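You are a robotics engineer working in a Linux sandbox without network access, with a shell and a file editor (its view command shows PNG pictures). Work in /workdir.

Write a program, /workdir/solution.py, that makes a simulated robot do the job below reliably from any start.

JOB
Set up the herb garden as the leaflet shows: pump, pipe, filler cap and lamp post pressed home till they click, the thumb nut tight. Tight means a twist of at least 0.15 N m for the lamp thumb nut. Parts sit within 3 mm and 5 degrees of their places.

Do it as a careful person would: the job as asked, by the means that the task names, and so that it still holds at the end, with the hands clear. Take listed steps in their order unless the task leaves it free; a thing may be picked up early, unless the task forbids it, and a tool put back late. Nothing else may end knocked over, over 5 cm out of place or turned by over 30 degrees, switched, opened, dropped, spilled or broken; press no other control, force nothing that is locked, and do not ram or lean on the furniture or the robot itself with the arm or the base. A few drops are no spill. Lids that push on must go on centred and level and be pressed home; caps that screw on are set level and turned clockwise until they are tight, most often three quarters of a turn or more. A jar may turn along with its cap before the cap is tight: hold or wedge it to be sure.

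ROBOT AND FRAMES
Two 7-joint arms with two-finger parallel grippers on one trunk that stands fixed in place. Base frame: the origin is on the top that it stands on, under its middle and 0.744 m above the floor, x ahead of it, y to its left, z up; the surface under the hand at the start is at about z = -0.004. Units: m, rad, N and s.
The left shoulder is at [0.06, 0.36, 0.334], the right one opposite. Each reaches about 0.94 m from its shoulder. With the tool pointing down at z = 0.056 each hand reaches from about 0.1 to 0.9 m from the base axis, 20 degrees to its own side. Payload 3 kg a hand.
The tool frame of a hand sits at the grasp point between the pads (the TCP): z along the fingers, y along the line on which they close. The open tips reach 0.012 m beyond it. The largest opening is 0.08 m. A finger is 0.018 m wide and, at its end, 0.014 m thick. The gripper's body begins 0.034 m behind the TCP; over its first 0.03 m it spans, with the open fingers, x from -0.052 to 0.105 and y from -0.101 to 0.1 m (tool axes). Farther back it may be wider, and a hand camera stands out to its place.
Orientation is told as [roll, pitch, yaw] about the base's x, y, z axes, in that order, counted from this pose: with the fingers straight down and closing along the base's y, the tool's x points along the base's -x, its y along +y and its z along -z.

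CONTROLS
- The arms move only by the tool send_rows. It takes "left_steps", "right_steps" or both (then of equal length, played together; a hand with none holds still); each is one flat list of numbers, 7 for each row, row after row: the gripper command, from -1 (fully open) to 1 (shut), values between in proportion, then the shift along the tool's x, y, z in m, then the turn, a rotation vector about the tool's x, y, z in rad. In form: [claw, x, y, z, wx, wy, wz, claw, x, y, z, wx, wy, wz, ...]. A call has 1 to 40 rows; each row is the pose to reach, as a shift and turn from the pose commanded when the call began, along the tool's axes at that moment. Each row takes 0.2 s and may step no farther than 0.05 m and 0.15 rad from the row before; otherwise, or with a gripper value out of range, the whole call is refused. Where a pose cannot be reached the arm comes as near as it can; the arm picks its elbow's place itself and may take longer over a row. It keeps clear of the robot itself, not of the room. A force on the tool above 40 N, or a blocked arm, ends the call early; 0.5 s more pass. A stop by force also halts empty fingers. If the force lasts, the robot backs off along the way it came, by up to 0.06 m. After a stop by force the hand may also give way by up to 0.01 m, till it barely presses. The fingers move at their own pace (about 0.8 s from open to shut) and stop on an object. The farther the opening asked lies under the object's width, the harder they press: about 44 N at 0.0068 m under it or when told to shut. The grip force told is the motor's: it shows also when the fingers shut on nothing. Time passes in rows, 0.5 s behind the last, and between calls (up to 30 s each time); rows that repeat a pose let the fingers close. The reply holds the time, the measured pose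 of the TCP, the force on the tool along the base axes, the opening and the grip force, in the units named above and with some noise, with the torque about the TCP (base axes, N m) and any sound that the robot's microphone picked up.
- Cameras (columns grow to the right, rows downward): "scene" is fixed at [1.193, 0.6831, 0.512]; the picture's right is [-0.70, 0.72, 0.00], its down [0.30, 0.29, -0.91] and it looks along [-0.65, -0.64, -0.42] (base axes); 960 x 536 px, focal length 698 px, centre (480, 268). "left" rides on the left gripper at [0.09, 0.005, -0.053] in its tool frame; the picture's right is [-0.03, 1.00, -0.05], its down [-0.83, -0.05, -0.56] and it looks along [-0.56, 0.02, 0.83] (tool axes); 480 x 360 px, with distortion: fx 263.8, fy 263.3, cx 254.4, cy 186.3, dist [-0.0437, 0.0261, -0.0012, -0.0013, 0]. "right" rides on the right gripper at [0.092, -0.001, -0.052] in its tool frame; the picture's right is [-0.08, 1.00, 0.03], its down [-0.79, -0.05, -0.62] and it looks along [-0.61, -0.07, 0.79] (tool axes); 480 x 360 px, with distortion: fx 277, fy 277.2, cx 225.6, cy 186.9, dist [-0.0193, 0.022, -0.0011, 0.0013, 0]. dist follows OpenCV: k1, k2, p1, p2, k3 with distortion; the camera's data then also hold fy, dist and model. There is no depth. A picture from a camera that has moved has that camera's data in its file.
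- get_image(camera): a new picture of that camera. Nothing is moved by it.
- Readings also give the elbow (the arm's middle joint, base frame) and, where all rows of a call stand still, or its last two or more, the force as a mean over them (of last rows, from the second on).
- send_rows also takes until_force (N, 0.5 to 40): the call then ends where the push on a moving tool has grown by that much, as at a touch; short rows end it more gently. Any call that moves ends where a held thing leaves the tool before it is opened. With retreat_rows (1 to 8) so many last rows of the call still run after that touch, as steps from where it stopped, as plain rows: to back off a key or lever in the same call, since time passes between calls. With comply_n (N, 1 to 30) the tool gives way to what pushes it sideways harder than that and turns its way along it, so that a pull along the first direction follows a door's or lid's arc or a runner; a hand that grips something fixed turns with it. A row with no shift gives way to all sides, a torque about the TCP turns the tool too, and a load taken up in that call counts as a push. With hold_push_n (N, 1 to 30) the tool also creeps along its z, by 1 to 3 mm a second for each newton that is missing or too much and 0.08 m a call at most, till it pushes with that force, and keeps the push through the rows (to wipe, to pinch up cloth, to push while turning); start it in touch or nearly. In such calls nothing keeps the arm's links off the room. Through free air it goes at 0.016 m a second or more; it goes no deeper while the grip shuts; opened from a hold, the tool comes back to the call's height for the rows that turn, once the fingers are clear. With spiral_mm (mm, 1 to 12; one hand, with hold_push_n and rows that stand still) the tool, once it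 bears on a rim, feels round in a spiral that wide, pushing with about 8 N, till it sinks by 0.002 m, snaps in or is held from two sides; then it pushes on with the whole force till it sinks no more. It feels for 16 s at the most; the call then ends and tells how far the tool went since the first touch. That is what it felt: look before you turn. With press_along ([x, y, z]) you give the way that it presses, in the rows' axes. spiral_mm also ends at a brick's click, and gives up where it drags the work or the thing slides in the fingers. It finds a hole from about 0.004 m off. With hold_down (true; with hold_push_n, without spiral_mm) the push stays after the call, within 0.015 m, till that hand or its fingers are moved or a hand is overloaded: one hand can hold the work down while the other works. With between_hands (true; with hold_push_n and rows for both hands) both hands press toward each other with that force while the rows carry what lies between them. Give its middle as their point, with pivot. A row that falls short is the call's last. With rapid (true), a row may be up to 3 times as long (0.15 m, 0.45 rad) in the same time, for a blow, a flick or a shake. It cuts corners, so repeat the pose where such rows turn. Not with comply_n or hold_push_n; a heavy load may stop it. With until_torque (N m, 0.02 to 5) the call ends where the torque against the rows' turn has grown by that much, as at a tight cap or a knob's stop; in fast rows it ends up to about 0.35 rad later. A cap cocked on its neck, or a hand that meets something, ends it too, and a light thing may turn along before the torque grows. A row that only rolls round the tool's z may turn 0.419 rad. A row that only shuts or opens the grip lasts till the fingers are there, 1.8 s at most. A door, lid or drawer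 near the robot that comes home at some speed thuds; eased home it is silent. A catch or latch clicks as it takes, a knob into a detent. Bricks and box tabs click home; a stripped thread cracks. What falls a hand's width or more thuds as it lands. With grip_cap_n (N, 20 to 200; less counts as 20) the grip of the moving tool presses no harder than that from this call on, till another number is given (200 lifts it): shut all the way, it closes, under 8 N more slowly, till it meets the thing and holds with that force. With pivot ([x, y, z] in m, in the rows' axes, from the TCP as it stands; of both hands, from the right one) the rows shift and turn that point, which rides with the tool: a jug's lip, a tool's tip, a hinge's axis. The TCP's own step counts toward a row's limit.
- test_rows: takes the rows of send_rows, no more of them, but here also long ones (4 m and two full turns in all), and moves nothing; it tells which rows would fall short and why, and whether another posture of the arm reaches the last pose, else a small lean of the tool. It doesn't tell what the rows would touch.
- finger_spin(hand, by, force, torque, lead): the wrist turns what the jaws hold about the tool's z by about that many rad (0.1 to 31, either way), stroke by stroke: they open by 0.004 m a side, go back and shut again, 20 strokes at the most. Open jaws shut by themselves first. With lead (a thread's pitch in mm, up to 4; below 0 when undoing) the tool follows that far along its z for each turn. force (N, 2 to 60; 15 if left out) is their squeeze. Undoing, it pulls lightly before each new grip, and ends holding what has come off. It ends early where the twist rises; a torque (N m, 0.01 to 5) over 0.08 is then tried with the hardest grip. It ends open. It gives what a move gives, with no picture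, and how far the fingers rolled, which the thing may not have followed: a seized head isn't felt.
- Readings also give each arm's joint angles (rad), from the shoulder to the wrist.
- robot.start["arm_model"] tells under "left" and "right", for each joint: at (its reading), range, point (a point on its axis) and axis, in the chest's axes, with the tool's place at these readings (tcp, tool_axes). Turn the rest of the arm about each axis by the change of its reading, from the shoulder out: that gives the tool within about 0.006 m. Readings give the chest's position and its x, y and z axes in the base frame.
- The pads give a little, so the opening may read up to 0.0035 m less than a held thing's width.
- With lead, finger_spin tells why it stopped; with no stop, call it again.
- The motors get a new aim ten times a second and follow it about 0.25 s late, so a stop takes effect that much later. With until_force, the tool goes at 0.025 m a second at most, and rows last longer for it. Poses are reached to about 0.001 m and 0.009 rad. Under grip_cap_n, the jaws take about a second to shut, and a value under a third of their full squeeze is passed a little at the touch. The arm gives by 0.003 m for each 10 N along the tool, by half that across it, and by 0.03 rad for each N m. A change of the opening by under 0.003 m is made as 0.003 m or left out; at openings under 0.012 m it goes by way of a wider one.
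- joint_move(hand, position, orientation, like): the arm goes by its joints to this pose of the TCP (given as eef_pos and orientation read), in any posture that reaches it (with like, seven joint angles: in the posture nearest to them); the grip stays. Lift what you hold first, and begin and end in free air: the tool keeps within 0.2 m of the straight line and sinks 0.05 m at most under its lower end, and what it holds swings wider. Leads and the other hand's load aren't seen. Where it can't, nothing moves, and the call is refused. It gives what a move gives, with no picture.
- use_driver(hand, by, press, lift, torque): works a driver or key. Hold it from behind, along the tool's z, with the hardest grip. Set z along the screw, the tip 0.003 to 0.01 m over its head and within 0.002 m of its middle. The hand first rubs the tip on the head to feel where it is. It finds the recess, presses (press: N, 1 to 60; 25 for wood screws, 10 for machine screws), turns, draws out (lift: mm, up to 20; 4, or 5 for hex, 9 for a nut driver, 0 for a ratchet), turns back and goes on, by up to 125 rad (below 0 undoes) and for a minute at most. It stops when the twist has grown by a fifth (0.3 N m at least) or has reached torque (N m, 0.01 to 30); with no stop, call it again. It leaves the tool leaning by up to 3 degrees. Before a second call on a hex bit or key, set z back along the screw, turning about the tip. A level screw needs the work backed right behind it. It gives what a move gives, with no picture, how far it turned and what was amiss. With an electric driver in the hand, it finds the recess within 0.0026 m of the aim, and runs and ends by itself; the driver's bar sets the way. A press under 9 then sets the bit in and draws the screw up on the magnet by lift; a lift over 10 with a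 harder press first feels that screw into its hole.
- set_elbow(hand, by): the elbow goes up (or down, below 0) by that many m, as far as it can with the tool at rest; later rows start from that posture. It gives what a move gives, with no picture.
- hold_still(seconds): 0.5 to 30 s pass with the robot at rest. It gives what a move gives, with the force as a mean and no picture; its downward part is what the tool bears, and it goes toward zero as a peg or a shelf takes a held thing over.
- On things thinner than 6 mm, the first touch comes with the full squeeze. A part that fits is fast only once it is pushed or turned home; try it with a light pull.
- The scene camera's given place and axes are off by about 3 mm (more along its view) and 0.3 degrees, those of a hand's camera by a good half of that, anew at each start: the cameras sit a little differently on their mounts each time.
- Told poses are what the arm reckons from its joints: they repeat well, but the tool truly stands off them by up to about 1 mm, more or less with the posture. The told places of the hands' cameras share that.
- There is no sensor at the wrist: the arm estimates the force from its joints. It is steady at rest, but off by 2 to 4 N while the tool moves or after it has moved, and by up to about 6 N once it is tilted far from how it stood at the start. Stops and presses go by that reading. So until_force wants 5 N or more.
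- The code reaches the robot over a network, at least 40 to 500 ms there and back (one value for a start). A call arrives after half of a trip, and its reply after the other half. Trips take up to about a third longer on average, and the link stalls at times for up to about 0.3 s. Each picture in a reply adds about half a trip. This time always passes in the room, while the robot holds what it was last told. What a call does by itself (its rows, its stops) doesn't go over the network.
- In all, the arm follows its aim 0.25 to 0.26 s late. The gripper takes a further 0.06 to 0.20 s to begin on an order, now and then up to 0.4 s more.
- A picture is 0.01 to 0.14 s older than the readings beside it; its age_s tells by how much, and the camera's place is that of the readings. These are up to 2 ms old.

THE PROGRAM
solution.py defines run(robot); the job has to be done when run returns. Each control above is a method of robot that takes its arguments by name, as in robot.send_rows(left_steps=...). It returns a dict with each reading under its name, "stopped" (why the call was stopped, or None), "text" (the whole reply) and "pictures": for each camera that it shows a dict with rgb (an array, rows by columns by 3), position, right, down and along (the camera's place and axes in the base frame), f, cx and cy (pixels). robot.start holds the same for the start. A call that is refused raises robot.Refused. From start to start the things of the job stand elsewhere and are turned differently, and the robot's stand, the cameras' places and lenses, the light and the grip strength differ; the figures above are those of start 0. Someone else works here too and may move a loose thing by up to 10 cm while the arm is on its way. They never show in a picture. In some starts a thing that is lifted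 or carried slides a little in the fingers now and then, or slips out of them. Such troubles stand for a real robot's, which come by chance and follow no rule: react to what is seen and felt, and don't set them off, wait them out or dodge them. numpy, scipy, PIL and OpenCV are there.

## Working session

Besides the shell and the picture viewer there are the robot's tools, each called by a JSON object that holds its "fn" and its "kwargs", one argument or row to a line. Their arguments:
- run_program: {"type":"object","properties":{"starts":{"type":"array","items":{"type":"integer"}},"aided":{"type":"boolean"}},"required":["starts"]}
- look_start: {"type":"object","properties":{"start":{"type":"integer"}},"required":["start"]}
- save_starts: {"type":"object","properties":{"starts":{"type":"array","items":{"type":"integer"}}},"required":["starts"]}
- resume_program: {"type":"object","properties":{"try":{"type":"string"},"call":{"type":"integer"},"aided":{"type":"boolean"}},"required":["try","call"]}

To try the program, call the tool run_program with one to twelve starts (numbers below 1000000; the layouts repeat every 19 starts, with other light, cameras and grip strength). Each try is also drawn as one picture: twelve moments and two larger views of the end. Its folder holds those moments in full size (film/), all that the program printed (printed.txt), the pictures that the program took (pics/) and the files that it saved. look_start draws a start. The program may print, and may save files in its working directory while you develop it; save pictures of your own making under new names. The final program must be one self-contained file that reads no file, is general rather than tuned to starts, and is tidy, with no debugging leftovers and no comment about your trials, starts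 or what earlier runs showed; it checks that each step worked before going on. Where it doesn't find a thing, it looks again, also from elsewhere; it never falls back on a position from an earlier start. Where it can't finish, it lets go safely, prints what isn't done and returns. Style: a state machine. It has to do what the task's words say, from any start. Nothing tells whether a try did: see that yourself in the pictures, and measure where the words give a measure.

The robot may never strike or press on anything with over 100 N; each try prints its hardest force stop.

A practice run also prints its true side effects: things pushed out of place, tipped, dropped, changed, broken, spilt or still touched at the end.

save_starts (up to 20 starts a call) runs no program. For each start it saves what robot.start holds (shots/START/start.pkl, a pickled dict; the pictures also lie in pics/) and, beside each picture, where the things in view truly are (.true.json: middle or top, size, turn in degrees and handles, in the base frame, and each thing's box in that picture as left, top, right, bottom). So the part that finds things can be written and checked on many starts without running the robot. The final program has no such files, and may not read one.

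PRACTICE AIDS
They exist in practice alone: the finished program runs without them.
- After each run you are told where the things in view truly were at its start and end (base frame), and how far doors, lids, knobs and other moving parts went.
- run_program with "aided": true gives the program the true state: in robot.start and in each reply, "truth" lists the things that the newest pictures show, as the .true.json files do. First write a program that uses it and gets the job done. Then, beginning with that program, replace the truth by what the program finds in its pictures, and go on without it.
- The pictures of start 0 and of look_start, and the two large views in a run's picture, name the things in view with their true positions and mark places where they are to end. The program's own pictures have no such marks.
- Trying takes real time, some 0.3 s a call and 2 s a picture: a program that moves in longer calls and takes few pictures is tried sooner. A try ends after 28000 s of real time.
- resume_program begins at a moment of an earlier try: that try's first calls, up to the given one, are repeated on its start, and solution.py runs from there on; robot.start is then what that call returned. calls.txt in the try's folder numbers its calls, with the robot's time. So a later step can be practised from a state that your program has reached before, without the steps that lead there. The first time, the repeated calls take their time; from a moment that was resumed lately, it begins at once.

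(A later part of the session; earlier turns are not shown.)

```bash
cd /workdir && cat src/c_vision.py src/d_bench.py
```

```text
# --------------------------------------------------------------------------
# Pictures and model fitting
# --------------------------------------------------------------------------

class View:
    """A picture with its camera, its colour gradients and the things that block it."""

    def __init__(self, picture):
        self.rgb = np.ascontiguousarray(picture["rgb"], np.uint8)
        self.pose = camera_pose(picture)
        self.focal = np.array([picture["f"], picture.get("fy", picture["f"])], float)
        self.centre = np.array([picture["cx"], picture["cy"]], float)
        self.dist = np.array(picture.get("dist", np.zeros(5)), float)
        self.tool, self.blockers = None, []
        self.white = np.ones(3, np.float32)
        self._colours = {}
        smooth = cv2.GaussianBlur(self.rgb.astype(np.float32), (0, 0), 0.7)
        self.gx, self.gy = cv2.Scharr(smooth, -1, 1, 0) / 32, cv2.Scharr(smooth, -1, 0, 1) / 32
        self.smooth = smooth.round().astype(np.uint8)

    def project(self, points):
        local = self.pose.into(points)
        depth = np.maximum(local[..., 2], 1e-3)
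        x, y = np.clip(local[..., 0] / depth, -2, 2), np.clip(local[..., 1] / depth, -2, 2)
        k1, k2, p1, p2, k3 = self.dist
        r2 = x * x + y * y
        radial = 1 + np.minimum(r2, 2) * (k1 + np.minimum(r2, 2) * (k2 + np.minimum(r2, 2) * k3))
        u = x * radial + 2 * p1 * x * y + p2 * (r2 + 2 * x * x)
        v = y * radial + p1 * (r2 + 2 * y * y) + 2 * p2 * x * y
        return np.stack([u, v], -1) * self.focal + self.centre

    def inside(self, pixels, border=3):
        rows, columns = self.rgb.shape[:2]
        return ((pixels >= border) & (pixels <= (columns - 1 - border, rows - 1 - border))).all(-1)

    def sees(self, points, owner=None, others=()):
        """Which points are in the picture and not behind something."""
        seen = self.inside(self.project(points))
        eye = self.pose.p
        for thing in ([owner] if owner else []) + self.blockers + list(others):
            if not seen.any():
                break
            bears_them = owner and (thing is owner or thing.kind in OPENINGS and not owner.shape.solids)
            seen[seen] = ~thing.hides(eye, points[seen], -0.3 if bears_them else 0.8)
        return seen

    def unblocked(self):
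        """A mask of the pixels that the hand and its load leave free."""
        mask = np.zeros(self.rgb.shape[:2], np.float32)
        mask[4:-4, 4:-4] = 1
        for blocker in self.blockers:
            for u, v in self.project(blocker.skin()):
                cv2.circle(mask, (int(u), int(v)), 11, 0, -1)
        return mask

    def edges_of(self, thing, others=()):
        """The thing's visible edge samples: model points, pixels and unit normals."""
        local, tangents = thing.shape.outline(thing.into(self.pose.p))
        seen = self.sees(thing.out(local), thing, others)
        local, tangents = local[seen], tangents[seen]
        pixels = self.project(thing.out(local))
        along = unit(self.project(thing.out(local + 0.1 * tangents)) - pixels)
        return local, pixels, np.c_[-along[:, 1], along[:, 0]]

    def edge_profile(self, pixels, normals, offsets):
        """Strength of the edges that run square to the normals, at offsets along them."""
        where = pixels[:, None] + offsets[None, :, None] * normals[:, None]
        gx, gy = sample(self.gx, where), sample(self.gy, where)
        nx, ny = normals[:, None, :1], normals[:, None, 1:]
        across = ((gx * nx + gy * ny) ** 2).mean(-1)
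        along = ((gy * nx - gx * ny) ** 2).mean(-1)
        return np.sqrt(across), ramp(across / (across + along + 1e-6), 0.75, 0.93)

    def match_edges(self, pixels, normals, reach):
        """The offset of the best edge along each normal, and the trust in it."""
        step = 0.5
        offsets = np.arange(-reach - step, reach + 1.1 * step, step)
        strength, aligned = self.edge_profile(pixels, normals, offsets)
        before, here, after = strength[:, :-2], strength[:, 1:-1], strength[:, 2:]
        merit = ((here >= before) & (here > after)) * aligned[:, 1:-1] * here / (here + 14.0)
        best = (merit * np.exp(-0.5 * (offsets[1:-1] / reach) ** 2)).argmax(1)
        at = np.arange(len(pixels)), best
        bend = np.minimum(before[at] - 2 * here[at] + after[at], -1e-6)
        fine = np.clip(0.5 * (before[at] - after[at]) / bend, -0.5, 0.5)
        return offsets[1:-1][best] + step * fine, merit[at] * (here[at] > 1.5)

    def contrast(self, pixels, normals):
        """How much the picture differs between the two sides of an edge."""
        one, other = sample(self.smooth, np.stack([pixels + 3 * normals, pixels - 3 * normals]))
        return cv2.absdiff(one, other).mean(-1)

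    def colour(self, name, where):
        """How well these places in the picture fit a named colour, from 0 to 1."""
        if name not in self._colours:
            raw = cv2.GaussianBlur(self.rgb, (0, 0), 1.0).astype(np.float32) / 255
            rgb = raw / self.white
            rgb += ramp(raw, 0.95, 0.99) * (rgb.max(-1, keepdims=True) - rgb)  # burnt-out channels
            hue, saturation, value = cv2.split(cv2.cvtColor(rgb, cv2.COLOR_RGB2HSV))
            (centre, spread), (s0, s1), (v0, v1) = COLOURS[name]
            fit = ramp(np.abs(wrap(hue - centre, 360)), spread + 12, spread)
            fit *= ramp(saturation, s0 - 0.1, s0) * ramp(saturation, s1 + 0.12, s1)
            fit *= ramp(value, v0 - 0.12, v0) * ramp(value, v1 + 0.12, v1)
            self._colours[name] = np.uint8(255 * fit)
        return sample(self._colours[name], where) / np.float32(255)


def camera_pose(picture):
    u, _, vt = np.linalg.svd(np.array([picture["right"], picture["down"], picture["along"]]).T)
    return Pose(picture["position"], u @ vt)


def sample(image, where):
    return cv2.remap(image, where.astype(np.float32), None, cv2.INTER_LINEAR,
                     borderMode=cv2.BORDER_REPLICATE)


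def fit(thing, views, spread, reach=6 * MM, others=(), holder=None, coloured=False):
    """Moves a thing till its edges lie on those in the views.

    spread: how far it may be off along and about the axes, and in size.
    holder: the tool that holds it, whose axes count then.
    """
    frame = holder or Pose(thing.pose.p if thing.fitted else thing.middle)
    stiffness = 1 / np.maximum(np.array(spread, float), 1e-7) ** 2
    state, moved = np.zeros(7), thing
    for stage in range(7):
        rows, gaps, trusts, widths = [], [], [], []
        for view in views:
            local, pixels, normals = view.edges_of(moved, others)
            if len(local) < 4:
                continue
            points = moved.out(local)
            width = max(2.0, reach * 0.62 ** stage * view.focal[0] / norm(points.mean(0) - view.pose.p))
            gap, trust = view.match_edges(pixels, normals, width)
            slope = np.stack([((view.project(points + 1e-5 * axis) - pixels) * normals).sum(1)
                              for axis in frame.R.T], 1) * 1e5
            arm = frame.into(points) - state[:3]
            stretch = (slope * ((points - moved.pose.p) @ frame.R)).sum(1)
            rows.append(np.c_[slope, np.cross(arm, slope), stretch])
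            gaps.append(gap)
            trusts.append(trust)
            widths.append(np.full(len(gap), width))
        if not rows:
            break
        rows, gaps, trusts, widths = map(np.concatenate, (rows, gaps, trusts, widths))
        step = np.zeros(7)
        for tightness in (1.5, 3, 4):
            weight = trusts / (1 + (tightness * (gaps - rows @ step) / widths) ** 2)
            step = np.linalg.solve(rows.T @ (rows * weight[:, None]) + np.diag(stiffness),
                                   rows.T @ (weight * gaps) - stiffness * state)
        state += step
        moved = thing.at(thing.pose.turned(rot(frame.R @ state[3:6]), frame.p)
                         .shifted(frame.R @ state[:3]))
        moved.size = thing.size * (1 + state[6])
    moved.score = evidence(moved, views, others, coloured)
    return moved


def best_fit(guesses, *how, **options):
    return max((fit(guess, *how, **options) for guess in guesses), key=lambda thing: thing.score)


def evidence(thing, views, others=(), coloured=True):
    """How well the views bear out a thing's edges and colours, from 0 to 1."""
    body, telling, colours = [np.zeros(6)], [np.full(4, 0.35)], []
    box = len(rests(thing.kind, thing.fallen)) > 1 and thing.shape.telling
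    for view in views:
        local, pixels, normals = view.edges_of(thing, others)
        if len(pixels):
            gap, trust = view.match_edges(pixels, normals, 2.0)
            tells = ((local > box[0]) & (local < box[1])).all(1) if box else np.zeros(len(local), bool)
            body.append((ramp(trust, 0.05, 0.35) * np.exp(-0.5 * (gap / 1.1) ** 2))[~tells])
            telling.append(ramp(view.contrast(pixels, normals), 4, 18)[tells])
        for name, local in thing.shape.spots * coloured:
            spots = thing.out(local)
            spots = spots[view.sees(spots, thing, others)]
            if len(spots):
                colours.append(view.colour(name, view.project(spots)[None])[0])
    colour = np.concatenate(colours).mean() if colours else 1 - 0.5 * coloured
    share = 0.35 * bool(box)
    edge = (1 - share) * np.concatenate(body).mean() + share * np.concatenate(telling).mean()
    return float(edge * ramp(colour, 0.05, 0.7))


def resting(thing, rest, x, y, ground, yaw=0.0):
    """A thing on the ground with its middle over x, y."""
    thing = thing.at(Pose(R=rot(EZ * yaw) @ rest))
    return thing.at(thing.pose.shifted((x, y, ground) - np.r_[thing.middle[:2], thing.foot]))


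class Plan:
    """The views merged into maps of level slices, in which resting parts are searched."""

    CELL = 1.5 * MM
    SLICE = 4 * MM

    def __init__(self, views, low, high):
        self.views, self.low = views, np.array(low, float)
        self.cells = tuple(8 * fft.next_fast_len(int(n / 8) + 1)
                           for n in (np.array(high) - self.low) / self.CELL)
        self._spectra = {}
        self._masks = [view.unblocked() for view in views]

    def _slice(self, feature, level):
        """The mean over the views of a colour's fit, or of the edges' doubled direction."""
        nx, ny = self.cells
        xs, ys = (self.low[i] + (np.arange(-1, n // 8 + 1) * 8 + 3.5) * self.CELL
                  for i, n in enumerate(self.cells))
        grid = np.stack(np.meshgrid(xs, ys, [level * self.SLICE], indexing="ij"), -1)[:, :, 0]
        total, count = np.zeros((nx, ny), np.complex64), np.full((nx, ny), 0.4, np.float32)
        for view, mask in zip(self.views, self._masks):
            where = cv2.resize(view.project(grid).astype(np.float32), None, fx=8, fy=8)[8:-8, 8:-8]
            valid = sample(mask, where)
            j, i, w, h = cv2.boundingRect((valid > 0).astype(np.uint8))
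            if min(w, h) < 4:
                continue
            window = np.s_[i:i + h, j:j + w]
            if feature == "edge":
                image = cv2.GaussianBlur(sample(view.rgb, where[window]).astype(np.float32), (0, 0), 1.0)
                gx, gy = cv2.Scharr(image, -1, 0, 1) / 32, cv2.Scharr(image, -1, 1, 0) / 32
                mean = np.full((1, 3), 1 / 3, np.float32)
                xx, yy, xy = (cv2.transform(a, mean) for a in (gx * gx, gy * gy, gx * gy))
                value = (xx - yy + 2j * xy) / (xx + yy + 25)
            else:
                value = view.colour(feature, where[window])
            total[window] += value * valid[window]
            count[window] += valid[window]
        return total / count

    def _spectrum(self, feature, level, stride):
        key = feature, level, stride
        if key not in self._spectra:
            nx, ny = self.cells
            field = self._slice(feature, level).reshape(nx // stride, stride, ny // stride, stride)
            self._spectra[key] = fft.fft2(field.mean((1, 3)))
        return self._spectra[key]

    def _response(self, marks, turn, stride):
        """The mean of the maps under weighted marks, for every place of the turned pattern."""
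        shape = tuple(n // stride for n in self.cells)
        total, count = 0, 0
        for feature, points, weights in marks:
            cells = np.round((points @ turn.T)[:, :2] / (self.CELL * stride)).astype(int) % shape
            levels = np.round(points[:, 2] / self.SLICE).astype(int)
            for level in np.unique(levels):
                here = levels == level
                if here.mean() < 0.15:
                    continue
                pattern = np.zeros(shape, np.complex64)
                np.add.at(pattern, tuple(cells[here].T), weights[here])
                total = total + self._spectrum(feature, level, stride) * fft.fft2(pattern).conj()
                count += here.sum()
        return np.maximum(fft.ifft2(total).real / count, 0) if count else np.ones(shape)

    def search(self, model, wanted):
        """The likeliest places of a part that rests as its model does at the origin."""
        eye = model.into([0, 0, 0.45])
        local, tangents = model.shape.outline(eye)
        tangents = tangents @ model.pose.R.T
        keep = ~model.shape.hides(eye, local, -0.1) & (np.abs(tangents[:, 2]) < 0.6)
        points, tangents = model.out(local[keep]), tangents[keep]
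        normals = -np.exp(2j * np.arctan2(tangents[:, 1], tangents[:, 0]))
        spots = [(name, model.out(p[~model.shape.hides(eye, p, -0.1)])) for name, p in model.shape.spots]
        spots = [(name, p, np.ones(len(p))) for name, p in spots if len(p)]
        radius = np.hypot(points[:, 0], points[:, 1]).max()
        stride = 2 if radius > 0.06 else 1
        period = SYMMETRY.get(model.kind, 0) if abs(model.pose.R[2, 2]) > 0.9 else 2 * math.pi
        steps = max(1, int(period * radius / (3.5 * MM * stride)))
        best, best_yaw = 0, 0
        for yaw in np.arange(steps) * period / steps:
            turn = rot(EZ * yaw)
            score = self._response([("edge", points, normals * np.exp(2j * yaw))], turn, stride)
            score *= self._response(spots, turn, stride) ** 2
            best_yaw = np.where(score > best, yaw, best_yaw)
            best = np.maximum(score, best)
        self._spectra = {key: value for key, value in self._spectra.items() if key[0] == "edge"}
        best = np.ascontiguousarray(best, np.float32)
        found = []
        for _ in range(wanted):
            i, j = np.unravel_index(best.argmax(), best.shape)
            x, y = self.low + (np.array([i, j]) * stride + (stride - 1) / 2) * self.CELL
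            thing = model.at(Pose((x, y, 0), rot(EZ * best_yaw[i, j])) @ model.pose)
            thing.score = float(best[i, j])
            found.append(thing)
            cv2.circle(best, (int(j), int(i)), 8, 0, -1)
        return found


# --------------------------------------------------------------------------
# The bench: where everything is
# --------------------------------------------------------------------------

KIT = {"tank": 1, "leaflet": 1, "deck": 1, "lamp": 1, "post": 1, "pump": 1, "pipe": 1,
       "pot": 4, "plug": 4, "dome": 4, "cap": 1, "gauge": 1, "nut": 1, "stand": 1}
WORK_AREA = (0.12, -0.72), (0.92, 0.70)
TRAY_FLOOR, TRAY_RIM = 4 * MM, 10 * MM
PERCHES = (10, 25, 45, LEDGE + DECK_THICK)  # other heights at which a fallen part is looked for (mm)


def believed(kind, score):
    """Long edges can match by chance. The glossy pipe has weak ones, but a colour of its own."""
    return score > {"tank": 0.48, "deck": 0.45, "pipe": 0.22}.get(kind, 0.36)


def overlap(a, b):
    """Whether two things claim the same room."""
    if {a.kind, b.kind} == {"gauge", "stand"}:
        return False
    for one, other in ((a, b), (b, a)):
        core = 0.7 * one.skin()[::len(one.shape.skin) // 40 + 1] + 0.3 * one.middle
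        local = other.into(core)
        inside = [(local @ normals.T < offsets + 2).all(1) for normals, offsets in other.shape.solids]
        if np.any(inside, 0).mean() > 0.2:
            return True
    return False


def find_tank_and_deck(plan):
    """The deck tells the kit's size, and the tank the table's height."""
    def best(kind, sizes, spread):
        guesses = [thing for size in sizes for ground in (-0.014, -0.004, 0.006)
                   for thing in plan.search(Thing(kind, Pose(EZ * ground), size), 1)]
        guesses.sort(key=lambda thing: -thing.score)
        return best_fit(guesses[:4], plan.views, [.01, .01, .01, 0, 0, .1, spread], coloured=True)

    deck = best("deck", (0.91, 0.955, 1.0, 1.045, 1.09), 0.03)
    tank = best("tank", [deck.size], 0)
    if min(deck.score, tank.score) < 0.5:
        raise Trouble("the tank and the deck are not to be seen")
    return tank, deck


class Bench:
    """The kit's size, the table's height, the trays and all things found so far."""

    def __init__(self):
        self.size, self.table = None, None
        self.things = []
        self.rims, self.tray_spots = np.zeros((0, 3)), np.zeros((0, 2))

    def all(self, kind, fitted=None):
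        return [t for t in self.things if t.kind == kind and fitted in (None, t.fitted)]

    @property
    def tank(self):
        return self.all("tank")[0]

    def missing(self):
        return collections.Counter(KIT) - collections.Counter(thing.kind for thing in self.besides(None))

    def besides(self, thing):
        return [t for t in self.things if t is not thing and not t.doubted]

    def set_up(self, tank, deck):
        self.size, self.table = deck.size, tank.pose.p[2]
        self.things = [tank, deck]
        self.note_openings(tank)

    def note_openings(self, thing):
        for kind, place in OPENINGS.get(thing.kind, ()):
            self.things.append(Thing(kind, Pose(thing.out(place), thing.pose.R), thing.size))
            self.things[-1].fitted = True

    def settle(self, thing, views, others, height=2 * MM):
        """Fits a thing that rests somewhere; one that lies may also slope."""
        lean = (0.05 if thing.fallen else 0.02) * (thing.pose.tilt > 0.02)
        reach = 15 * MM if thing.kind == "leaflet" else 5 * MM
        return fit(thing, views, [.01, .01, height, lean, lean, .1, 0], reach, others, coloured=True)

    def likeliest_rest(self, thing, views, others):
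        """Tries the other ways, heights and slopes in which a thing could rest on the same spot."""
        def merit(guess):
            on_narrow_side = guess.kind in SYMMETRY and abs(guess.pose.R[2, 0]) > 0.7
            afloat = guess.fallen and ramp(np.abs(self.table + floors - guess.foot).min(), 1 * MM, 4 * MM)
            return guess.score - 0.05 * on_narrow_side - 0.1 * afloat

        def best(guesses, margin=0.03):
            rival = max((self.settle(guess, views, others) for guess in guesses), key=merit)
            return rival if merit(rival) > merit(thing) + margin else thing

        ways = rests(thing.kind, thing.fallen)
        floors = np.array([0, TRAY_FLOOR, (LEDGE + DECK_THICK) * self.size * MM])
        if len(ways) > 1:
            x, y = thing.middle[:2]
            level = thing.pose.R[:, 0 if abs(thing.pose.R[2, 2]) > 0.7 else 2]
            yaws = math.atan2(level[1], level[0]) + np.arange(4) * math.pi / 2
            thing = best(resting(thing, rest, x, y, thing.foot, yaw) for rest in ways
                         for yaw in yaws[:4 if thing.kind in SYMMETRY or abs(rest[2, 2]) < 0.9 else 1])
        for slope in (0.4, 0.2, 0.1) * thing.fallen:
            thing = best(thing.at(thing.pose.shifted(aside)) for aside in circle(6) * 4 * MM)
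            sloped = [thing.at(thing.pose.turned(rot(axis * slope), thing.middle)) for axis in circle(6)]
            thing = best(sloped, 0.12 * thing.score)
        if thing.score < 0.6:
            thing = best(thing.at(thing.pose.shifted(EZ * (self.table + level - thing.foot)))
                         for level in (0, TRAY_FLOOR, TRAY_RIM))
        return thing

    def doubt(self, views):
        """Marks the loose things that these views should show but do not."""
        for thing in self.things:
            if thing.fitted or thing.kind == "leaflet":
                continue
            others = self.besides(thing)
            probe = thing.skin()[::len(thing.shape.skin) // 30 + 1]
            showing = [view for view in views if norm(view.pose.p - thing.middle) < 0.45
                       and view.sees(probe, None, others).mean() > 0.7]
            if showing:
                credit = 1 if thing.kind in SYMMETRY else 1.4  # a round thing hardly matches by chance
                thing.doubted = not (believed(thing.kind, evidence(thing, showing, others))
                                     or credit * evidence(thing, showing, others, coloured=False) > 0.8
                                     or believed(thing.kind, credit * self.settle(thing, showing, others).score))

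    def search(self, plan, wanted, fallen=False):
        """Looks for so many things of each kind."""
        known, finds = self.besides(None), []
        for kind in wanted:
            model = Thing(kind, Pose(), 1.0 if kind == "leaflet" else self.size,
                          fallen=fallen and kind in {**RESTS, **FALLS})
            grounds = [self.table + (0 if kind in ("leaflet", "tank") else TRAY_FLOOR / 2)]
            if model.fallen:
                grounds += [self.table + height * self.size * MM for height in PERCHES]
            for rest, ground in itertools.product(rests(kind, fallen), grounds):
                for guess in plan.search(resting(model, rest, 0, 0, ground), KIT[kind] + 2):
                    if guess.score > 0.05 and not any(overlap(guess, thing) for thing in known):
                        finds.append(self.settle(guess, plan.views, known))
        finds.sort(key=lambda thing: -thing.score)
        if fallen:  # a first fit may miss a fallen part's slope
            finds[:6] = [self.likeliest_rest(find, plan.views, known) for find in finds[:6]]
        for find in sorted(finds, key=lambda thing: -thing.score):
            known = self.besides(None)
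            if not wanted[find.kind] or find.score < 0.12 or any(overlap(find, thing) for thing in known):
                continue
            find = self.likeliest_rest(find, plan.views, known)
            if believed(find.kind, find.score):
                wanted[find.kind] -= 1
                self.note(find)

    def note(self, find):
        """A find takes the place of the nearest doubted thing of its kind."""
        stale = [thing for thing in self.all(find.kind) if thing.doubted]
        if stale:
            thing = min(stale, key=lambda t: norm(t.middle - find.middle))
            self.move(thing, find.pose)
            thing.fallen |= find.fallen
        else:
            self.things.append(find)

    def move(self, thing, pose):
        """Notes a thing's new pose; the tank carries the fitted parts along."""
        change = pose @ thing.pose.inv()
        for rider in self.things:
            if rider.fitted and thing.kind == "tank":
                rider.pose = change @ rider.pose
        thing.pose, thing.doubted = pose, False

    def trace_trays(self, views):
        """Finds the trays where grey meets the table's warm colour. Their rims run on behind the parts."""
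        loose = [thing for thing in self.things if thing.kind not in ("tank", "leaflet") and not thing.fitted]
        floors = self.table + TRAY_FLOOR, self.all("deck")[0].foot, np.median([thing.foot for thing in loose])
        self.table = np.median(floors) - TRAY_FLOOR
        cell = 2 * MM
        xs, ys = (np.arange(low, high, cell) for low, high in zip(*WORK_AREA))
        grid = np.stack(np.meshgrid(xs, ys, [self.table + TRAY_RIM], indexing="ij"), -1)[:, :, 0]
        votes = np.zeros(grid.shape[:2], np.float32)
        for view in views:
            red, _, blue = cv2.split(view.rgb.astype(np.float32) / view.white)
            vote = 1 - 2 * ramp((red - blue) / (red + blue + 20), 0.03, 0.13)
            for thing in self.things:
                hull = cv2.convexHull(view.project(thing.skin()).astype(np.int32))
                cv2.fillConvexPoly(vote, hull, 0)
                cv2.polylines(vote, [hull], True, 0, 7)
            votes += sample(vote * view.unblocked(), view.project(grid))
        grey, wood = (cv2.morphologyEx((sign * votes > 0.5).astype(np.uint8), cv2.MORPH_OPEN, np.ones((2, 2)))
                      for sign in (1, -1))
        to_wood, to_edge = (cell * cv2.distanceTransform(mask, cv2.DIST_L2, 3) for mask in (1 - wood, grey))
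        covered, outlines = grey.copy(), np.zeros_like(grey)
        for thing in loose:
            footprint = ((thing.skin()[:, :2] - WORK_AREA[0]) / cell)[:, ::-1].astype(np.int32)
            cv2.polylines(covered, [cv2.convexHull(footprint)], True, 1, 12)
        count, labels = cv2.connectedComponents(covered * (1 - wood), connectivity=4)
        for label in range(1, count):
            cells = np.argwhere((labels == label) & (grey > 0))[:, ::-1].astype(np.int32)
            if len(cells) * cell ** 2 > 0.002:
                centre, sides, angle = cv2.minAreaRect(cells)
                corners = cv2.boxPoints((centre, np.subtract(sides, 2).tolist(), angle))
                cv2.polylines(outlines, [corners.round().astype(np.int32)], True, 1, 2)
        self.rims = grid[np.where(np.abs(votes) > 0.5, (grey > 0) & (to_wood < 7 * MM), outlines > 0)]
        central = np.abs(grid[..., :2] - (0.53, 0)) < (0.2, 0.5)
        inner = ((to_wood > 35 * MM) & (to_edge > 4 * MM) & central.all(-1))[::6, ::6]
        self.tray_spots = grid[::6, ::6][inner][:, :2]

    def free_spots(self, nearest):
        """The roomiest spots on the trays, given a search tree of the obstacles."""
        chosen = []
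        for spot in self.tray_spots[np.argsort(-nearest.query(self.tray_spots)[0])]:
            if len(chosen) < 16 and all(norm(spot - other) > 0.04 for other in chosen):
                chosen.append(spot)
        return chosen

    def obstacles(self, *without):
        """The highest points of everything on the bench, a few mm apart."""
        points = np.vstack([t.skin() for t in self.things if t not in without] + [self.rims])
        points = points[np.argsort(-points[:, 2])]
        _, highest = np.unique(np.round(points[:, :2] / (3 * MM)) @ (1, 1e4), return_index=True)
        return points[highest]
```

```bash
cd /workdir && cat src/e_arm.py src/f_grips.py
```

```text
# --------------------------------------------------------------------------
# One arm
# --------------------------------------------------------------------------

WIDE_OPEN = 0.08
TIPS = 12 * MM
AMPLE = 30 * MM
UPPER_ARM, FOREARM, WRIST_OFFSET, WRIST_TO_TOOL = 0.3266, 0.3928, 0.088, 0.21


def room(tool, opening, points, load=None, closing=False):
    """How far each piece of the hand, its load or the way of its closing fingers stays from the points."""
    half = opening / MM / 2
    inner = 0 if closing else half
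    boxes = list(HAND_BOXES)
    for thick, end in ((15, TIPS / MM), (22, -6), (27, -15)):
        boxes += [((-10, inner, -36), (10, half + thick, end)), ((-10, -half - thick, -36), (10, -inner, end))]
    boxes = np.array(boxes) * MM
    if load:
        boxes = np.vstack([boxes, [[load.skin().min(0), load.skin().max(0)]]])
    local = tool.into(points[np.abs(points[:, :2] - tool.p[:2]).max(1) < 0.24]).astype(np.float32)
    gaps = np.full(len(boxes), AMPLE)
    for index, (low, high) in enumerate(boxes):
        near = local[local[:, 2] < high[2] + AMPLE]
        gap = np.maximum(np.maximum(low - near, near - high), 0)
        if not load and high[2] == TIPS:
            gap[:, 2] *= 3  # the tips feel their way down, so they need less room below
        gaps[index] = math.sqrt((gap ** 2).sum(1).min(initial=AMPLE ** 2))
    return gaps


def eased(steps):
    """Shares of a way of so many full steps, with a gentle start and end."""
    count = int(steps) + 3
    speeds = np.minimum(np.minimum(np.arange(1, count + 1), np.arange(count, 0, -1)), 3)
    return np.cumsum(speeds) / speeds.sum()


class Arm:
    """Moves, grips and looks with one hand. Its load is a thing placed in the tool frame."""

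    def __init__(self, robot, side):
        self.robot, self.side = robot, side
        self.sign = 1 if side == "left" else -1
        self.shoulder = np.array([0.06, 0.36 * self.sign, 0.334])
        self.home = Pose((0.44, 0.58 * self.sign, 0.31), downward(0))
        self.claw, self.load = -1.0, None
        self.snaps, self.clicks = 0, 0  # catches heard to take, and those less the ones heard to pop
        self.read(robot.start)
        self.aim, self.aim_trust, self.easy_joints = self.pose, 1, self.joints
        self.mount = self.pose.inv() @ camera_pose(robot.start["pictures"][side])
        self.true_mount, self.white = self.mount, np.ones(3, np.float32)

    def read(self, reply):
        key = self.side + "_"
        axes = Rotation.from_euler("xyz", reply[key + "orientation"]).as_matrix() @ FINGERS_DOWN
        self.pose = Pose(reply[key + "eef_pos"], axes)
        self.width, self.squeeze = reply[key + "gripper_width"], reply[key + "grip_force"]
        self.joints, self.elbow = reply[key + "joint angles"], reply[key + "elbow"]
        heard = str(reply.get("heard"))
        self.snaps += heard.count("snap")
        self.clicks += heard.count("snap") - heard.count("pop")
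        return reply

    # Seeing

    def picture(self):
        return self.robot.get_image(camera=self.side)["pictures"][self.side]

    def view(self, picture):
        view = View(picture)
        tool = view.pose @ self.mount.inv()
        view.pose, view.white = tool @ self.true_mount, self.white
        view.tool = tool
        view.blockers = [Thing("fingers", tool, 1, fingers_shape(self.width))]
        if self.load:
            view.blockers.append(self.load.at(tool @ self.load.pose))
        return view

    def look(self):
        return self.view(self.picture())

    def calibrate(self, pictures):
        """Finds the camera's true place and its white from the open fingers in the pictures."""
        view = View({**pictures[0], "rgb": np.mean([picture["rgb"] for picture in pictures], 0)})
        view.pose = self.mount
        shape, fits = fingers_shape(WIDE_OPEN), []
        shape.solids = []
        for offset in sorted(itertools.product(np.linspace(-5, 5, 5) * MM, repeat=3), key=norm):
            fits.append(fit(Thing("fingers", Pose(offset), 1, shape), [view], [.003] * 3 + [0] * 4, 3 * MM))
            if len(fits) >= 7 and max(f.score for f in fits) > 0.72:
                break
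        fingers = max(fits, key=lambda f: f.score)
        if fingers.score > 0.55:
            spots = fingers.out(np.vstack([points for _, points in shape.spots]))
            white = np.median(sample(view.rgb.astype(np.float32), view.project(spots)[None])[0], 0)
            self.true_mount, self.white = self.mount.shifted(-fingers.pose.p), white / white.mean()

    def calibrate_tilt(self, tank, pictures):
        """Tilts the camera about the fingers till two pictures from opposite sides agree on the tank."""
        views = [self.view(picture) for picture in pictures]
        first, second = (fit(tank, [view], [.003, .003, 0, 0, 0, .02, 0], 3 * MM) for view in views)
        error = (first.pose.p - second.pose.p) / 2 @ views[0].tool.R
        if min(first.score, second.score) > 0.6 and norm(error) < 3.5 * MM:
            rim = views[0].tool.into(tank.out(EZ * RIM))
            self.true_mount = self.true_mount.turned(between(rim + error, rim), np.zeros(3))

    # Reach

    def polar(self, tool):
        """Bearing, radius, height, lean (two numbers) and the wrist's twist from its middle."""
        x, y, _ = tool.p - self.shoulder
        bearing = math.atan2(y, x)
        axes = rot(-EZ * bearing) @ tool.R
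        lean = between(-EZ, axes[:, 2])
        twist = wrap(Pose(R=lean.T @ axes).yaw + self.sign * math.pi / 4)
        return np.r_[bearing, math.hypot(x, y), tool.p[2], rotvec(lean)[:2], twist]

    def from_polar(self, polar):
        bearing, radius, height, lean_x, lean_y, twist = polar
        turn = rot(EZ * bearing)
        place = self.shoulder * (1, 1, 0) + turn @ (radius, 0, height)
        return Pose(place, turn @ rot((lean_x, lean_y, 0)) @ downward(twist - self.sign * math.pi / 4))

    def forearm(self, tool):
        """The forearm with the elbow up: z from the wrist to the elbow, y to the side where it bulges."""
        flange, along = tool.back(WRIST_TO_TOOL).p, tool.R[:, 2]
        hinge = unit(np.cross(along, (flange - self.shoulder) * (1, 1, 0)))
        wrist = flange - WRIST_OFFSET * np.cross(hinge, along)
        stretch, inward = norm(self.shoulder - wrist), unit(self.shoulder - wrist)
        rise = math.acos(min((FOREARM ** 2 + stretch ** 2 - UPPER_ARM ** 2) / (2 * FOREARM * stretch), 1))
        side = unit(np.cross(EZ, inward))
        upward = rot(-side * rise) @ inward
        return Pose(wrist, np.c_[np.cross(side, upward), side, upward])

    def forearm_room(self, tool, points):
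        forearm = self.forearm(tool)
        x, y, z = forearm.into(points[points[:, 2] > forearm.p[2] - 0.1]).T
        radial, sideways = np.hypot(x, np.minimum(z, 0)) - 0.065, np.maximum(y - 0.135, -0.065 - y)
        return np.hypot(np.maximum(radial, 0), np.maximum(sideways, 0)).min(initial=AMPLE)

    def stretch(self, tool):
        return norm(self.forearm(tool).p - self.shoulder)

    def sag(self):
        """How far the elbow stands under its highest place."""
        highest = self.forearm(self.pose).out(EZ * FOREARM)[2]
        return float(highest - self.elbow[2]) if self.pose.R[2, 2] < -0.85 else 0.0

    def strain(self, tool, obstacles):
        """The cost of a pose that is near the arm's limits, near the other arm or tight for the forearm."""
        stretch, twist = self.stretch(tool), abs(self.polar(tool)[5])
        across, gap = -self.sign * tool.p[1], self.forearm_room(tool, obstacles)
        bent_back = -tool.R[:, 2] @ self.forearm(tool).R[:, 0]
        if not 0.16 < stretch < 0.712 or twist > 2.8 or bent_back > 0.28 or across > 0.32 or gap < 5 * MM:
            return math.inf
        return (6 * ramp(stretch, 0.24, 0.16) ** 2 + 4 * ramp(stretch, 0.66, 0.712) ** 2
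                + 3 * ramp(twist, 2.3, 2.8) ** 2 + 0.1 * twist + 2 * max(stretch - 0.4, 0)
                + 4 * ramp(bent_back, 0.1, 0.28) + 10 * ramp(across, 0.12, 0.32) + 10 * ramp(gap, AMPLE, 0))

    def reaches(self, *poses):
        start, end = self.polar(self.aim), self.polar(poses[0])
        way = [self.from_polar(start + share * (end - start)) for share in np.linspace(0.2, 1, 5)]
        reply = self.robot.test_rows(**self.rows(way + list(poses[1:])))
        return "every row is in reach" in reply["text"]

    # Moving

    def rows(self, poses):
        numbers, turn = [], np.zeros(3)
        for pose in poses:
            step = self.aim.inv() @ pose
            short = rotvec(step.R)
            turn = min((short, short - 2 * math.pi * unit(short)), key=lambda way: norm(way - turn))
            numbers += [float(number) for number in (self.claw, *step.p, *turn)]
        return {self.side + "_steps": numbers}

    def send(self, poses, **options):
        """Plays rows and keeps track of the commanded pose, from which the next ones count."""
        reply = self.read(self.robot.send_rows(**self.rows(poses), **options))
        if reply["stopped"] or "hold_push_n" in options or norm(poses[-1].p - self.pose.p) > 3 * MM:
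            self.aim, self.aim_trust = self.pose, 0
        elif poses[-1] is not self.aim:
            self.aim_trust = min(self.aim_trust + 1, 4)
            self.aim = poses[-1].towards(self.pose, 0 if "until_force" in options else 1 / self.aim_trust)
        if self.load and (self.width < 3 * MM or self.squeeze < 0.5):
            kind, self.load = self.load.kind, None
            raise Trouble(f"the {kind} has slipped out")
        return reply

    def follow(self, poses):
        """Moves through free air."""
        for first in range(0, len(poses), 40):
            part = poses[first:first + 40]
            stopped = self.send(part, rapid=True)["stopped"]
            if stopped or norm(self.pose.p - part[-1].p) > 0.012:
                raise Trouble(f"the {self.side} hand fell short: {stopped or 'out of reach'}")

    def move(self, goal):
        """Goes straight to a pose."""
        steps = max(norm(goal.p - self.aim.p) / 0.04, self.aim.angle_to(goal) / 0.15)
        self.follow([self.aim.towards(goal, share) for share in eased(steps)])

    def rise(self, height):
        self.move(self.aim.shifted(EZ * height))

    def draw_back(self):
        """Leaves the work, toward the shoulder if the arm is too stretched for the straight way."""
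        try:
            self.move(self.aim.shifted(EZ * 0.07) if self.load else self.aim.back(0.07))
        except Trouble:
            self.move(self.aim.shifted(0.04 * EZ + 0.04 * unit(self.shoulder - self.aim.p)))

    def travel(self, goal, obstacles):
        """Goes up, across at a height that is clear of the obstacles, and down to a pose."""
        if self.sag() > 0.08 and self.aim.p[2] < 0.3 and norm((goal.p - self.aim.p)[:2]) > 0.07:
            self.rise(0.33 - self.aim.p[2])
        self.lift_elbow()
        start, end = self.polar(self.aim), self.polar(goal)
        for height in max(start[2], end[2]) + np.arange(0, 0.4, 0.015):
            up, over = self.raised(start, height), self.raised(end, height)
            way = map(self.from_polar, np.linspace(up, over, 2 * int(self.length(up, over)) + 2))
            if all(min(*room(tool, self.width, obstacles, self.load), self.forearm_room(tool, obstacles)) > 0.02
                   for tool in way):
                break
        legs = [(a, b) for a, b in ((start, up), (up, over), (over, end)) if self.length(a, b) > 0.01]
        self.follow([self.from_polar(a + share * (b - a)) for a, b in legs
                     for share in eased(self.length(a, b))] or [goal])

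    def raised(self, polar, height):
        """A polar pose at another height, drawn in if the arm is too short for it there."""
        polar = np.r_[polar[:2], height, polar[3:]]
        polar[1] -= 1.2 * max(self.stretch(self.from_polar(polar)) - 0.712, 0)
        return polar

    def lift_elbow(self):
        """Undoes a sagging or wound-up posture."""
        if max(map(abs, self.joints[:3])) > 2.3 and self.pose.p[2] > 0.3:
            self.joint_move(self.home.shifted(EZ * 0.12), self.easy_joints)
        if self.sag() > (0.03 if self.pose.R[2, 2] < -0.95 else 0.08):
            self.read(self.robot.set_elbow(hand=self.side, by=self.sag()))
            self.aim_trust = 0

    def length(self, a, b):
        """The rows that it takes from one polar pose to another."""
        change = b - a
        way = norm((change[0] * max(a[1], b[1]), change[1], change[2]))
        turn = norm((change[3], change[4], change[0] + change[5]))
        return max(way / 0.08, turn / 0.3) * (1.4 if self.load else 1)

    def feel(self, goal, step=4 * MM, force=6):
        """Goes straight toward a pose and tells whether it touched something on the way."""
        count = min(int(norm(goal.p - self.aim.p) / step) + 1, 40)
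        way = [self.aim.towards(goal, (row + 1) / count) for row in range(count)]
        reply = self.send(way, until_force=force)
        touched = "force" in (reply["stopped"] or "")
        if not touched and (reply["stopped"] or "out of reach" in reply["text"] and norm(self.pose.p - goal.p) > 3 * MM):
            raise Trouble(f"the {self.side} hand fell short: {reply['stopped'] or 'out of reach'}")
        return touched

    def press(self, force):
        """Pushes straight down with a force, and eases off again."""
        self.feel(self.pose.shifted(-EZ * (force / 2 + 10) * MM), 1 * MM, force)

    def bear_down(self, force):
        """Keeps pushing down with a force, feeling round a little, till it sinks no more."""
        down = [float(number) for number in -self.pose.R[2]]
        self.send([self.aim] * 5, hold_push_n=force, spiral_mm=1, press_along=down)
        self.relax()

    def relax(self):
        """Makes the measured pose the commanded one."""
        self.joint_move(self.pose, self.joints)

    def joint_move(self, goal, like):
        turn = Rotation.from_matrix(goal.R @ FINGERS_DOWN).as_euler("xyz")
        try:
            self.read(self.robot.joint_move(hand=self.side, position=goal.p.tolist(), orientation=turn.tolist(),
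                                            like=like))
            self.aim, self.aim_trust = goal, 4
        except self.robot.Refused:
            self.aim, self.aim_trust = self.pose, 0

    # Gripping

    def set_opening(self, opening):
        """Takes effect with the next move."""
        self.claw = 1 - 2 * min(opening, WIDE_OPEN) / WIDE_OPEN

    def shut(self, force, opening=0.0):
        self.set_opening(opening)
        self.send([self.aim] * 2, grip_cap_n=force)

    def screw(self, angle, torque):
        """Turns what is between the fingers. Tells how far, and whether the torque was reached."""
        self.load = None
        reply = self.read(self.robot.finger_spin(hand=self.side, by=float(angle), torque=torque,
                                                 lead=math.copysign(THREAD_PITCH, angle)))
        self.set_opening(self.width)
        self.relax()
        return math.copysign(reply["fingers rolled"], angle), "torque asked" in (reply["stopped"] or "")

    def let_go(self, extra=9 * MM):
        self.set_opening(self.width + extra)
        self.load = None
        self.send([self.aim] * 2)


# --------------------------------------------------------------------------
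# Grips
# --------------------------------------------------------------------------

# A grip's style tells what it is good for: to fit the part, to pass it to the other hand,
# to right it, or only to shift it.
Grip = collections.namedtuple("Grip", "pose width style cost")
Choice = collections.namedtuple("Choice", "cost arm grip tool opening use")

# From above: where the fingertips come (x, y, z), and the width across x and across y.
# None: it cannot be taken that way. A single width: it is round there.
TOP_HOLDS = {
    "pump": ((0, 0, PUMP_TOP + 0.3), 9.2), "pipe": ((0, 0, 29), 11.6),
    "deck": ((0, 17.3, 10), (None, 9.5)), "pot": ((0, 0, 43.6), 37.8),
    "plug": ((0, 0, 48.5), 25.8), "dome": ((0, 0, 17), 47.2),
    "cap": ((0, 0, 11.5), 34.2), "gauge": ((0, 0, 62.5), 24.4),
    "post": ((0, 0, SHOULDER + 1), (14.3, 12.2)), "lamp": ((0, -30, 3), (24.4, None)),
    "nut": ((0, 0, 4.5), 27.6),
}

# The same from below, for a part that lies upside down.
FOOT_HOLDS = {
    "deck": ((0, -22.3, 9), (26.5, None)), "pot": ((0, 0, 16), 32.2), "plug": ((0, 0, 14), 23.6),
    "dome": ((0, 0, 16), 47.2), "cap": ((0, 0, 17.5), 34.2), "lamp": ((0, -62, 14), (24.4, None)),
    "nut": ((0, 0, 12.5), 27.6),
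}

# From the side: the heights at which the fingers may close, the best first, with the widths there.
SIDE_HOLDS = {
    "pump": [(17, (44.8, 36.8))],
    "pipe": [(6, 19.2), (30, 11.6)],
    "post": [(z, (22.4, 16.3)) for z in (90, 110, 70, 130, 50, 143, 30, 10, 158)] + [(178, (14.3, 12.2))],
    "pot": [(18, 33.6), (8, 32.2)],
    "plug": [(24, 24.3), (12, 23.8), (48, 25.4)],
    "gauge": [(38, 17.2), (20, 17.2), (64, 24.4)],
    "dome": [(24, 47.2)], "cap": [(15, 34.2)], "nut": [(9, 27.6)],
}

# A squat part on its side drops onto its foot when it is put down turned by this much.
RIGHTING = {"dome": 0.95, "cap": 0.75, "nut": 0.7}

PITCHES = (0, 0.25, -0.25, 0.5, -0.5)
GENTLE, FIRM = 20, 200
SQUEEZE = collections.defaultdict(lambda: FIRM, pot=GENTLE, dome=GENTLE, gauge=GENTLE)
SPONGE_PINCH = 7 * MM
# How much the fingers open to let go. The sponge can cling to a pad till its pot strips it off.
RELEASE = collections.defaultdict(lambda: 6.5 * MM, plug=28 * MM)


def spins(width):
    """The turns about a part's z that the fingers may have, each with the width then."""
    if np.isscalar(width):
        return [(angle, width) for angle in np.arange(24) * math.pi / 12]
    return [(k * math.pi / 2, width[1 - k % 2]) for k in range(4) if width[1 - k % 2]]


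def grips_of(part, pitches):
    if 0.7 < part.pose.tilt < 2.5:
        return side_grips(part, pitches)
    return end_grips(part, pitches, "top" if part.pose.tilt < 1 else "foot")


def end_grips(part, pitches, end):
    holds, facing = (TOP_HOLDS, UPRIGHT) if end == "top" else (FOOT_HOLDS, OVERTURNED)
    tips, widths = holds.get(part.kind, (None, (None, None)))
    for (spin, width), pitch in itertools.product(spins(widths), pitches):
        if part.kind == "lamp" and math.sin(spin) > 0:
            continue  # its bar would blind the camera
        lift = TIPS * math.cos(pitch) + 9 * MM * abs(math.sin(pitch))
        pose = Pose(np.array(tips) * part.size * MM, facing) @ Pose(EZ * lift, downward(spin, pitch))
        style = "fit" if end == "top" else "shift" if pitch else "pass"
        yield Grip(pose, width * part.size * MM, style, 8 * abs(pitch))


def side_grips(part, pitches):
    """Grips on a lying part. With the camera toward its foot, the other hand can take its top."""
    scale, down = part.size * MM, -part.pose.R[2]
    across = unit(np.cross(EZ, down))
    for rank, (height, widths) in enumerate(SIDE_HOLDS.get(part.kind, ())):
        closing, width, flat = across, widths, not np.isscalar(widths)
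        if flat:
            closing, width = across.round(), widths[np.abs(across).argmax()]
        free_top = TOP_HOLDS[part.kind][0][2] - height > 20
        for sign, pitch in itertools.product((1, -1), pitches):
            style = "pass" if sign > 0 and free_top else "shift"
            if part.kind in RIGHTING and sign < 0 and not pitch:
                style = "right"
            for pose, cost in depths(part, EZ * height * scale, sign * closing, pitch, -4 * MM * flat):
                yield Grip(pose, width * scale, style, cost + rank / 2)
    length = part.shape.bounds[1, 2] * scale
    if length < 0.066:
        for sign, aside, pitch in itertools.product((1, -1), (0, -4 * MM, 4 * MM, -7 * MM, 7 * MM), pitches):
            for pose, cost in depths(part, EZ * length / 2 + aside * across, sign * EZ, pitch, -2 * MM):
                yield Grip(pose, length, "shift", cost + 3 + abs(aside) / MM)


def depths(part, centre, closing, pitch, least):
    """A grip at several depths, with their costs. The tips come at least so far under its centre."""
    camera = unit(np.cross(closing, -part.pose.R[2]))
    centred = Pose(centre, np.c_[camera, closing, np.cross(camera, closing)] @ rot(EY * pitch))
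    tips = TIPS * math.cos(pitch) + 9 * MM * abs(math.sin(pitch))
    least += 6 * MM * abs(pitch)
    deepest = min(part.pose.out(centre)[2] - part.foot - 1 * MM, tips)
    for under in np.arange(deepest, least, -max(1 * MM, (deepest - least) / 10)):
        yield (centred.shifted(part.pose.R[2] * (tips - under)),
               8 * abs(pitch) + 20 * ramp(under - least, 8 * MM, 0) ** 2)


def lowest_of_hand(tool):
    boxes = np.array(HAND_BOXES) * MM * tool.R[2]
    return tool.p[2] + boxes.min(1).sum(1).min()


def crowding(tool, opening, obstacles, closing=False):
    """The cost of a pose that leaves the hand little room."""
    gaps = room(tool, opening, obstacles, closing=closing)
    if gaps.min() < 0.5 * MM or gaps[:len(HAND_BOXES)].min() < 2 * MM:
        return math.inf
    return 5 * (ramp(gaps, 8 * MM, 0) ** 2).sum()


def seated_poses(kind, seat):
    """All poses in which a part looks the same in its seat."""
    period = SYMMETRY.get(kind, math.pi / 12)
    return [seat @ Pose(R=rot(EZ * angle)) for angle in np.arange(0, 6.2, period)]
```

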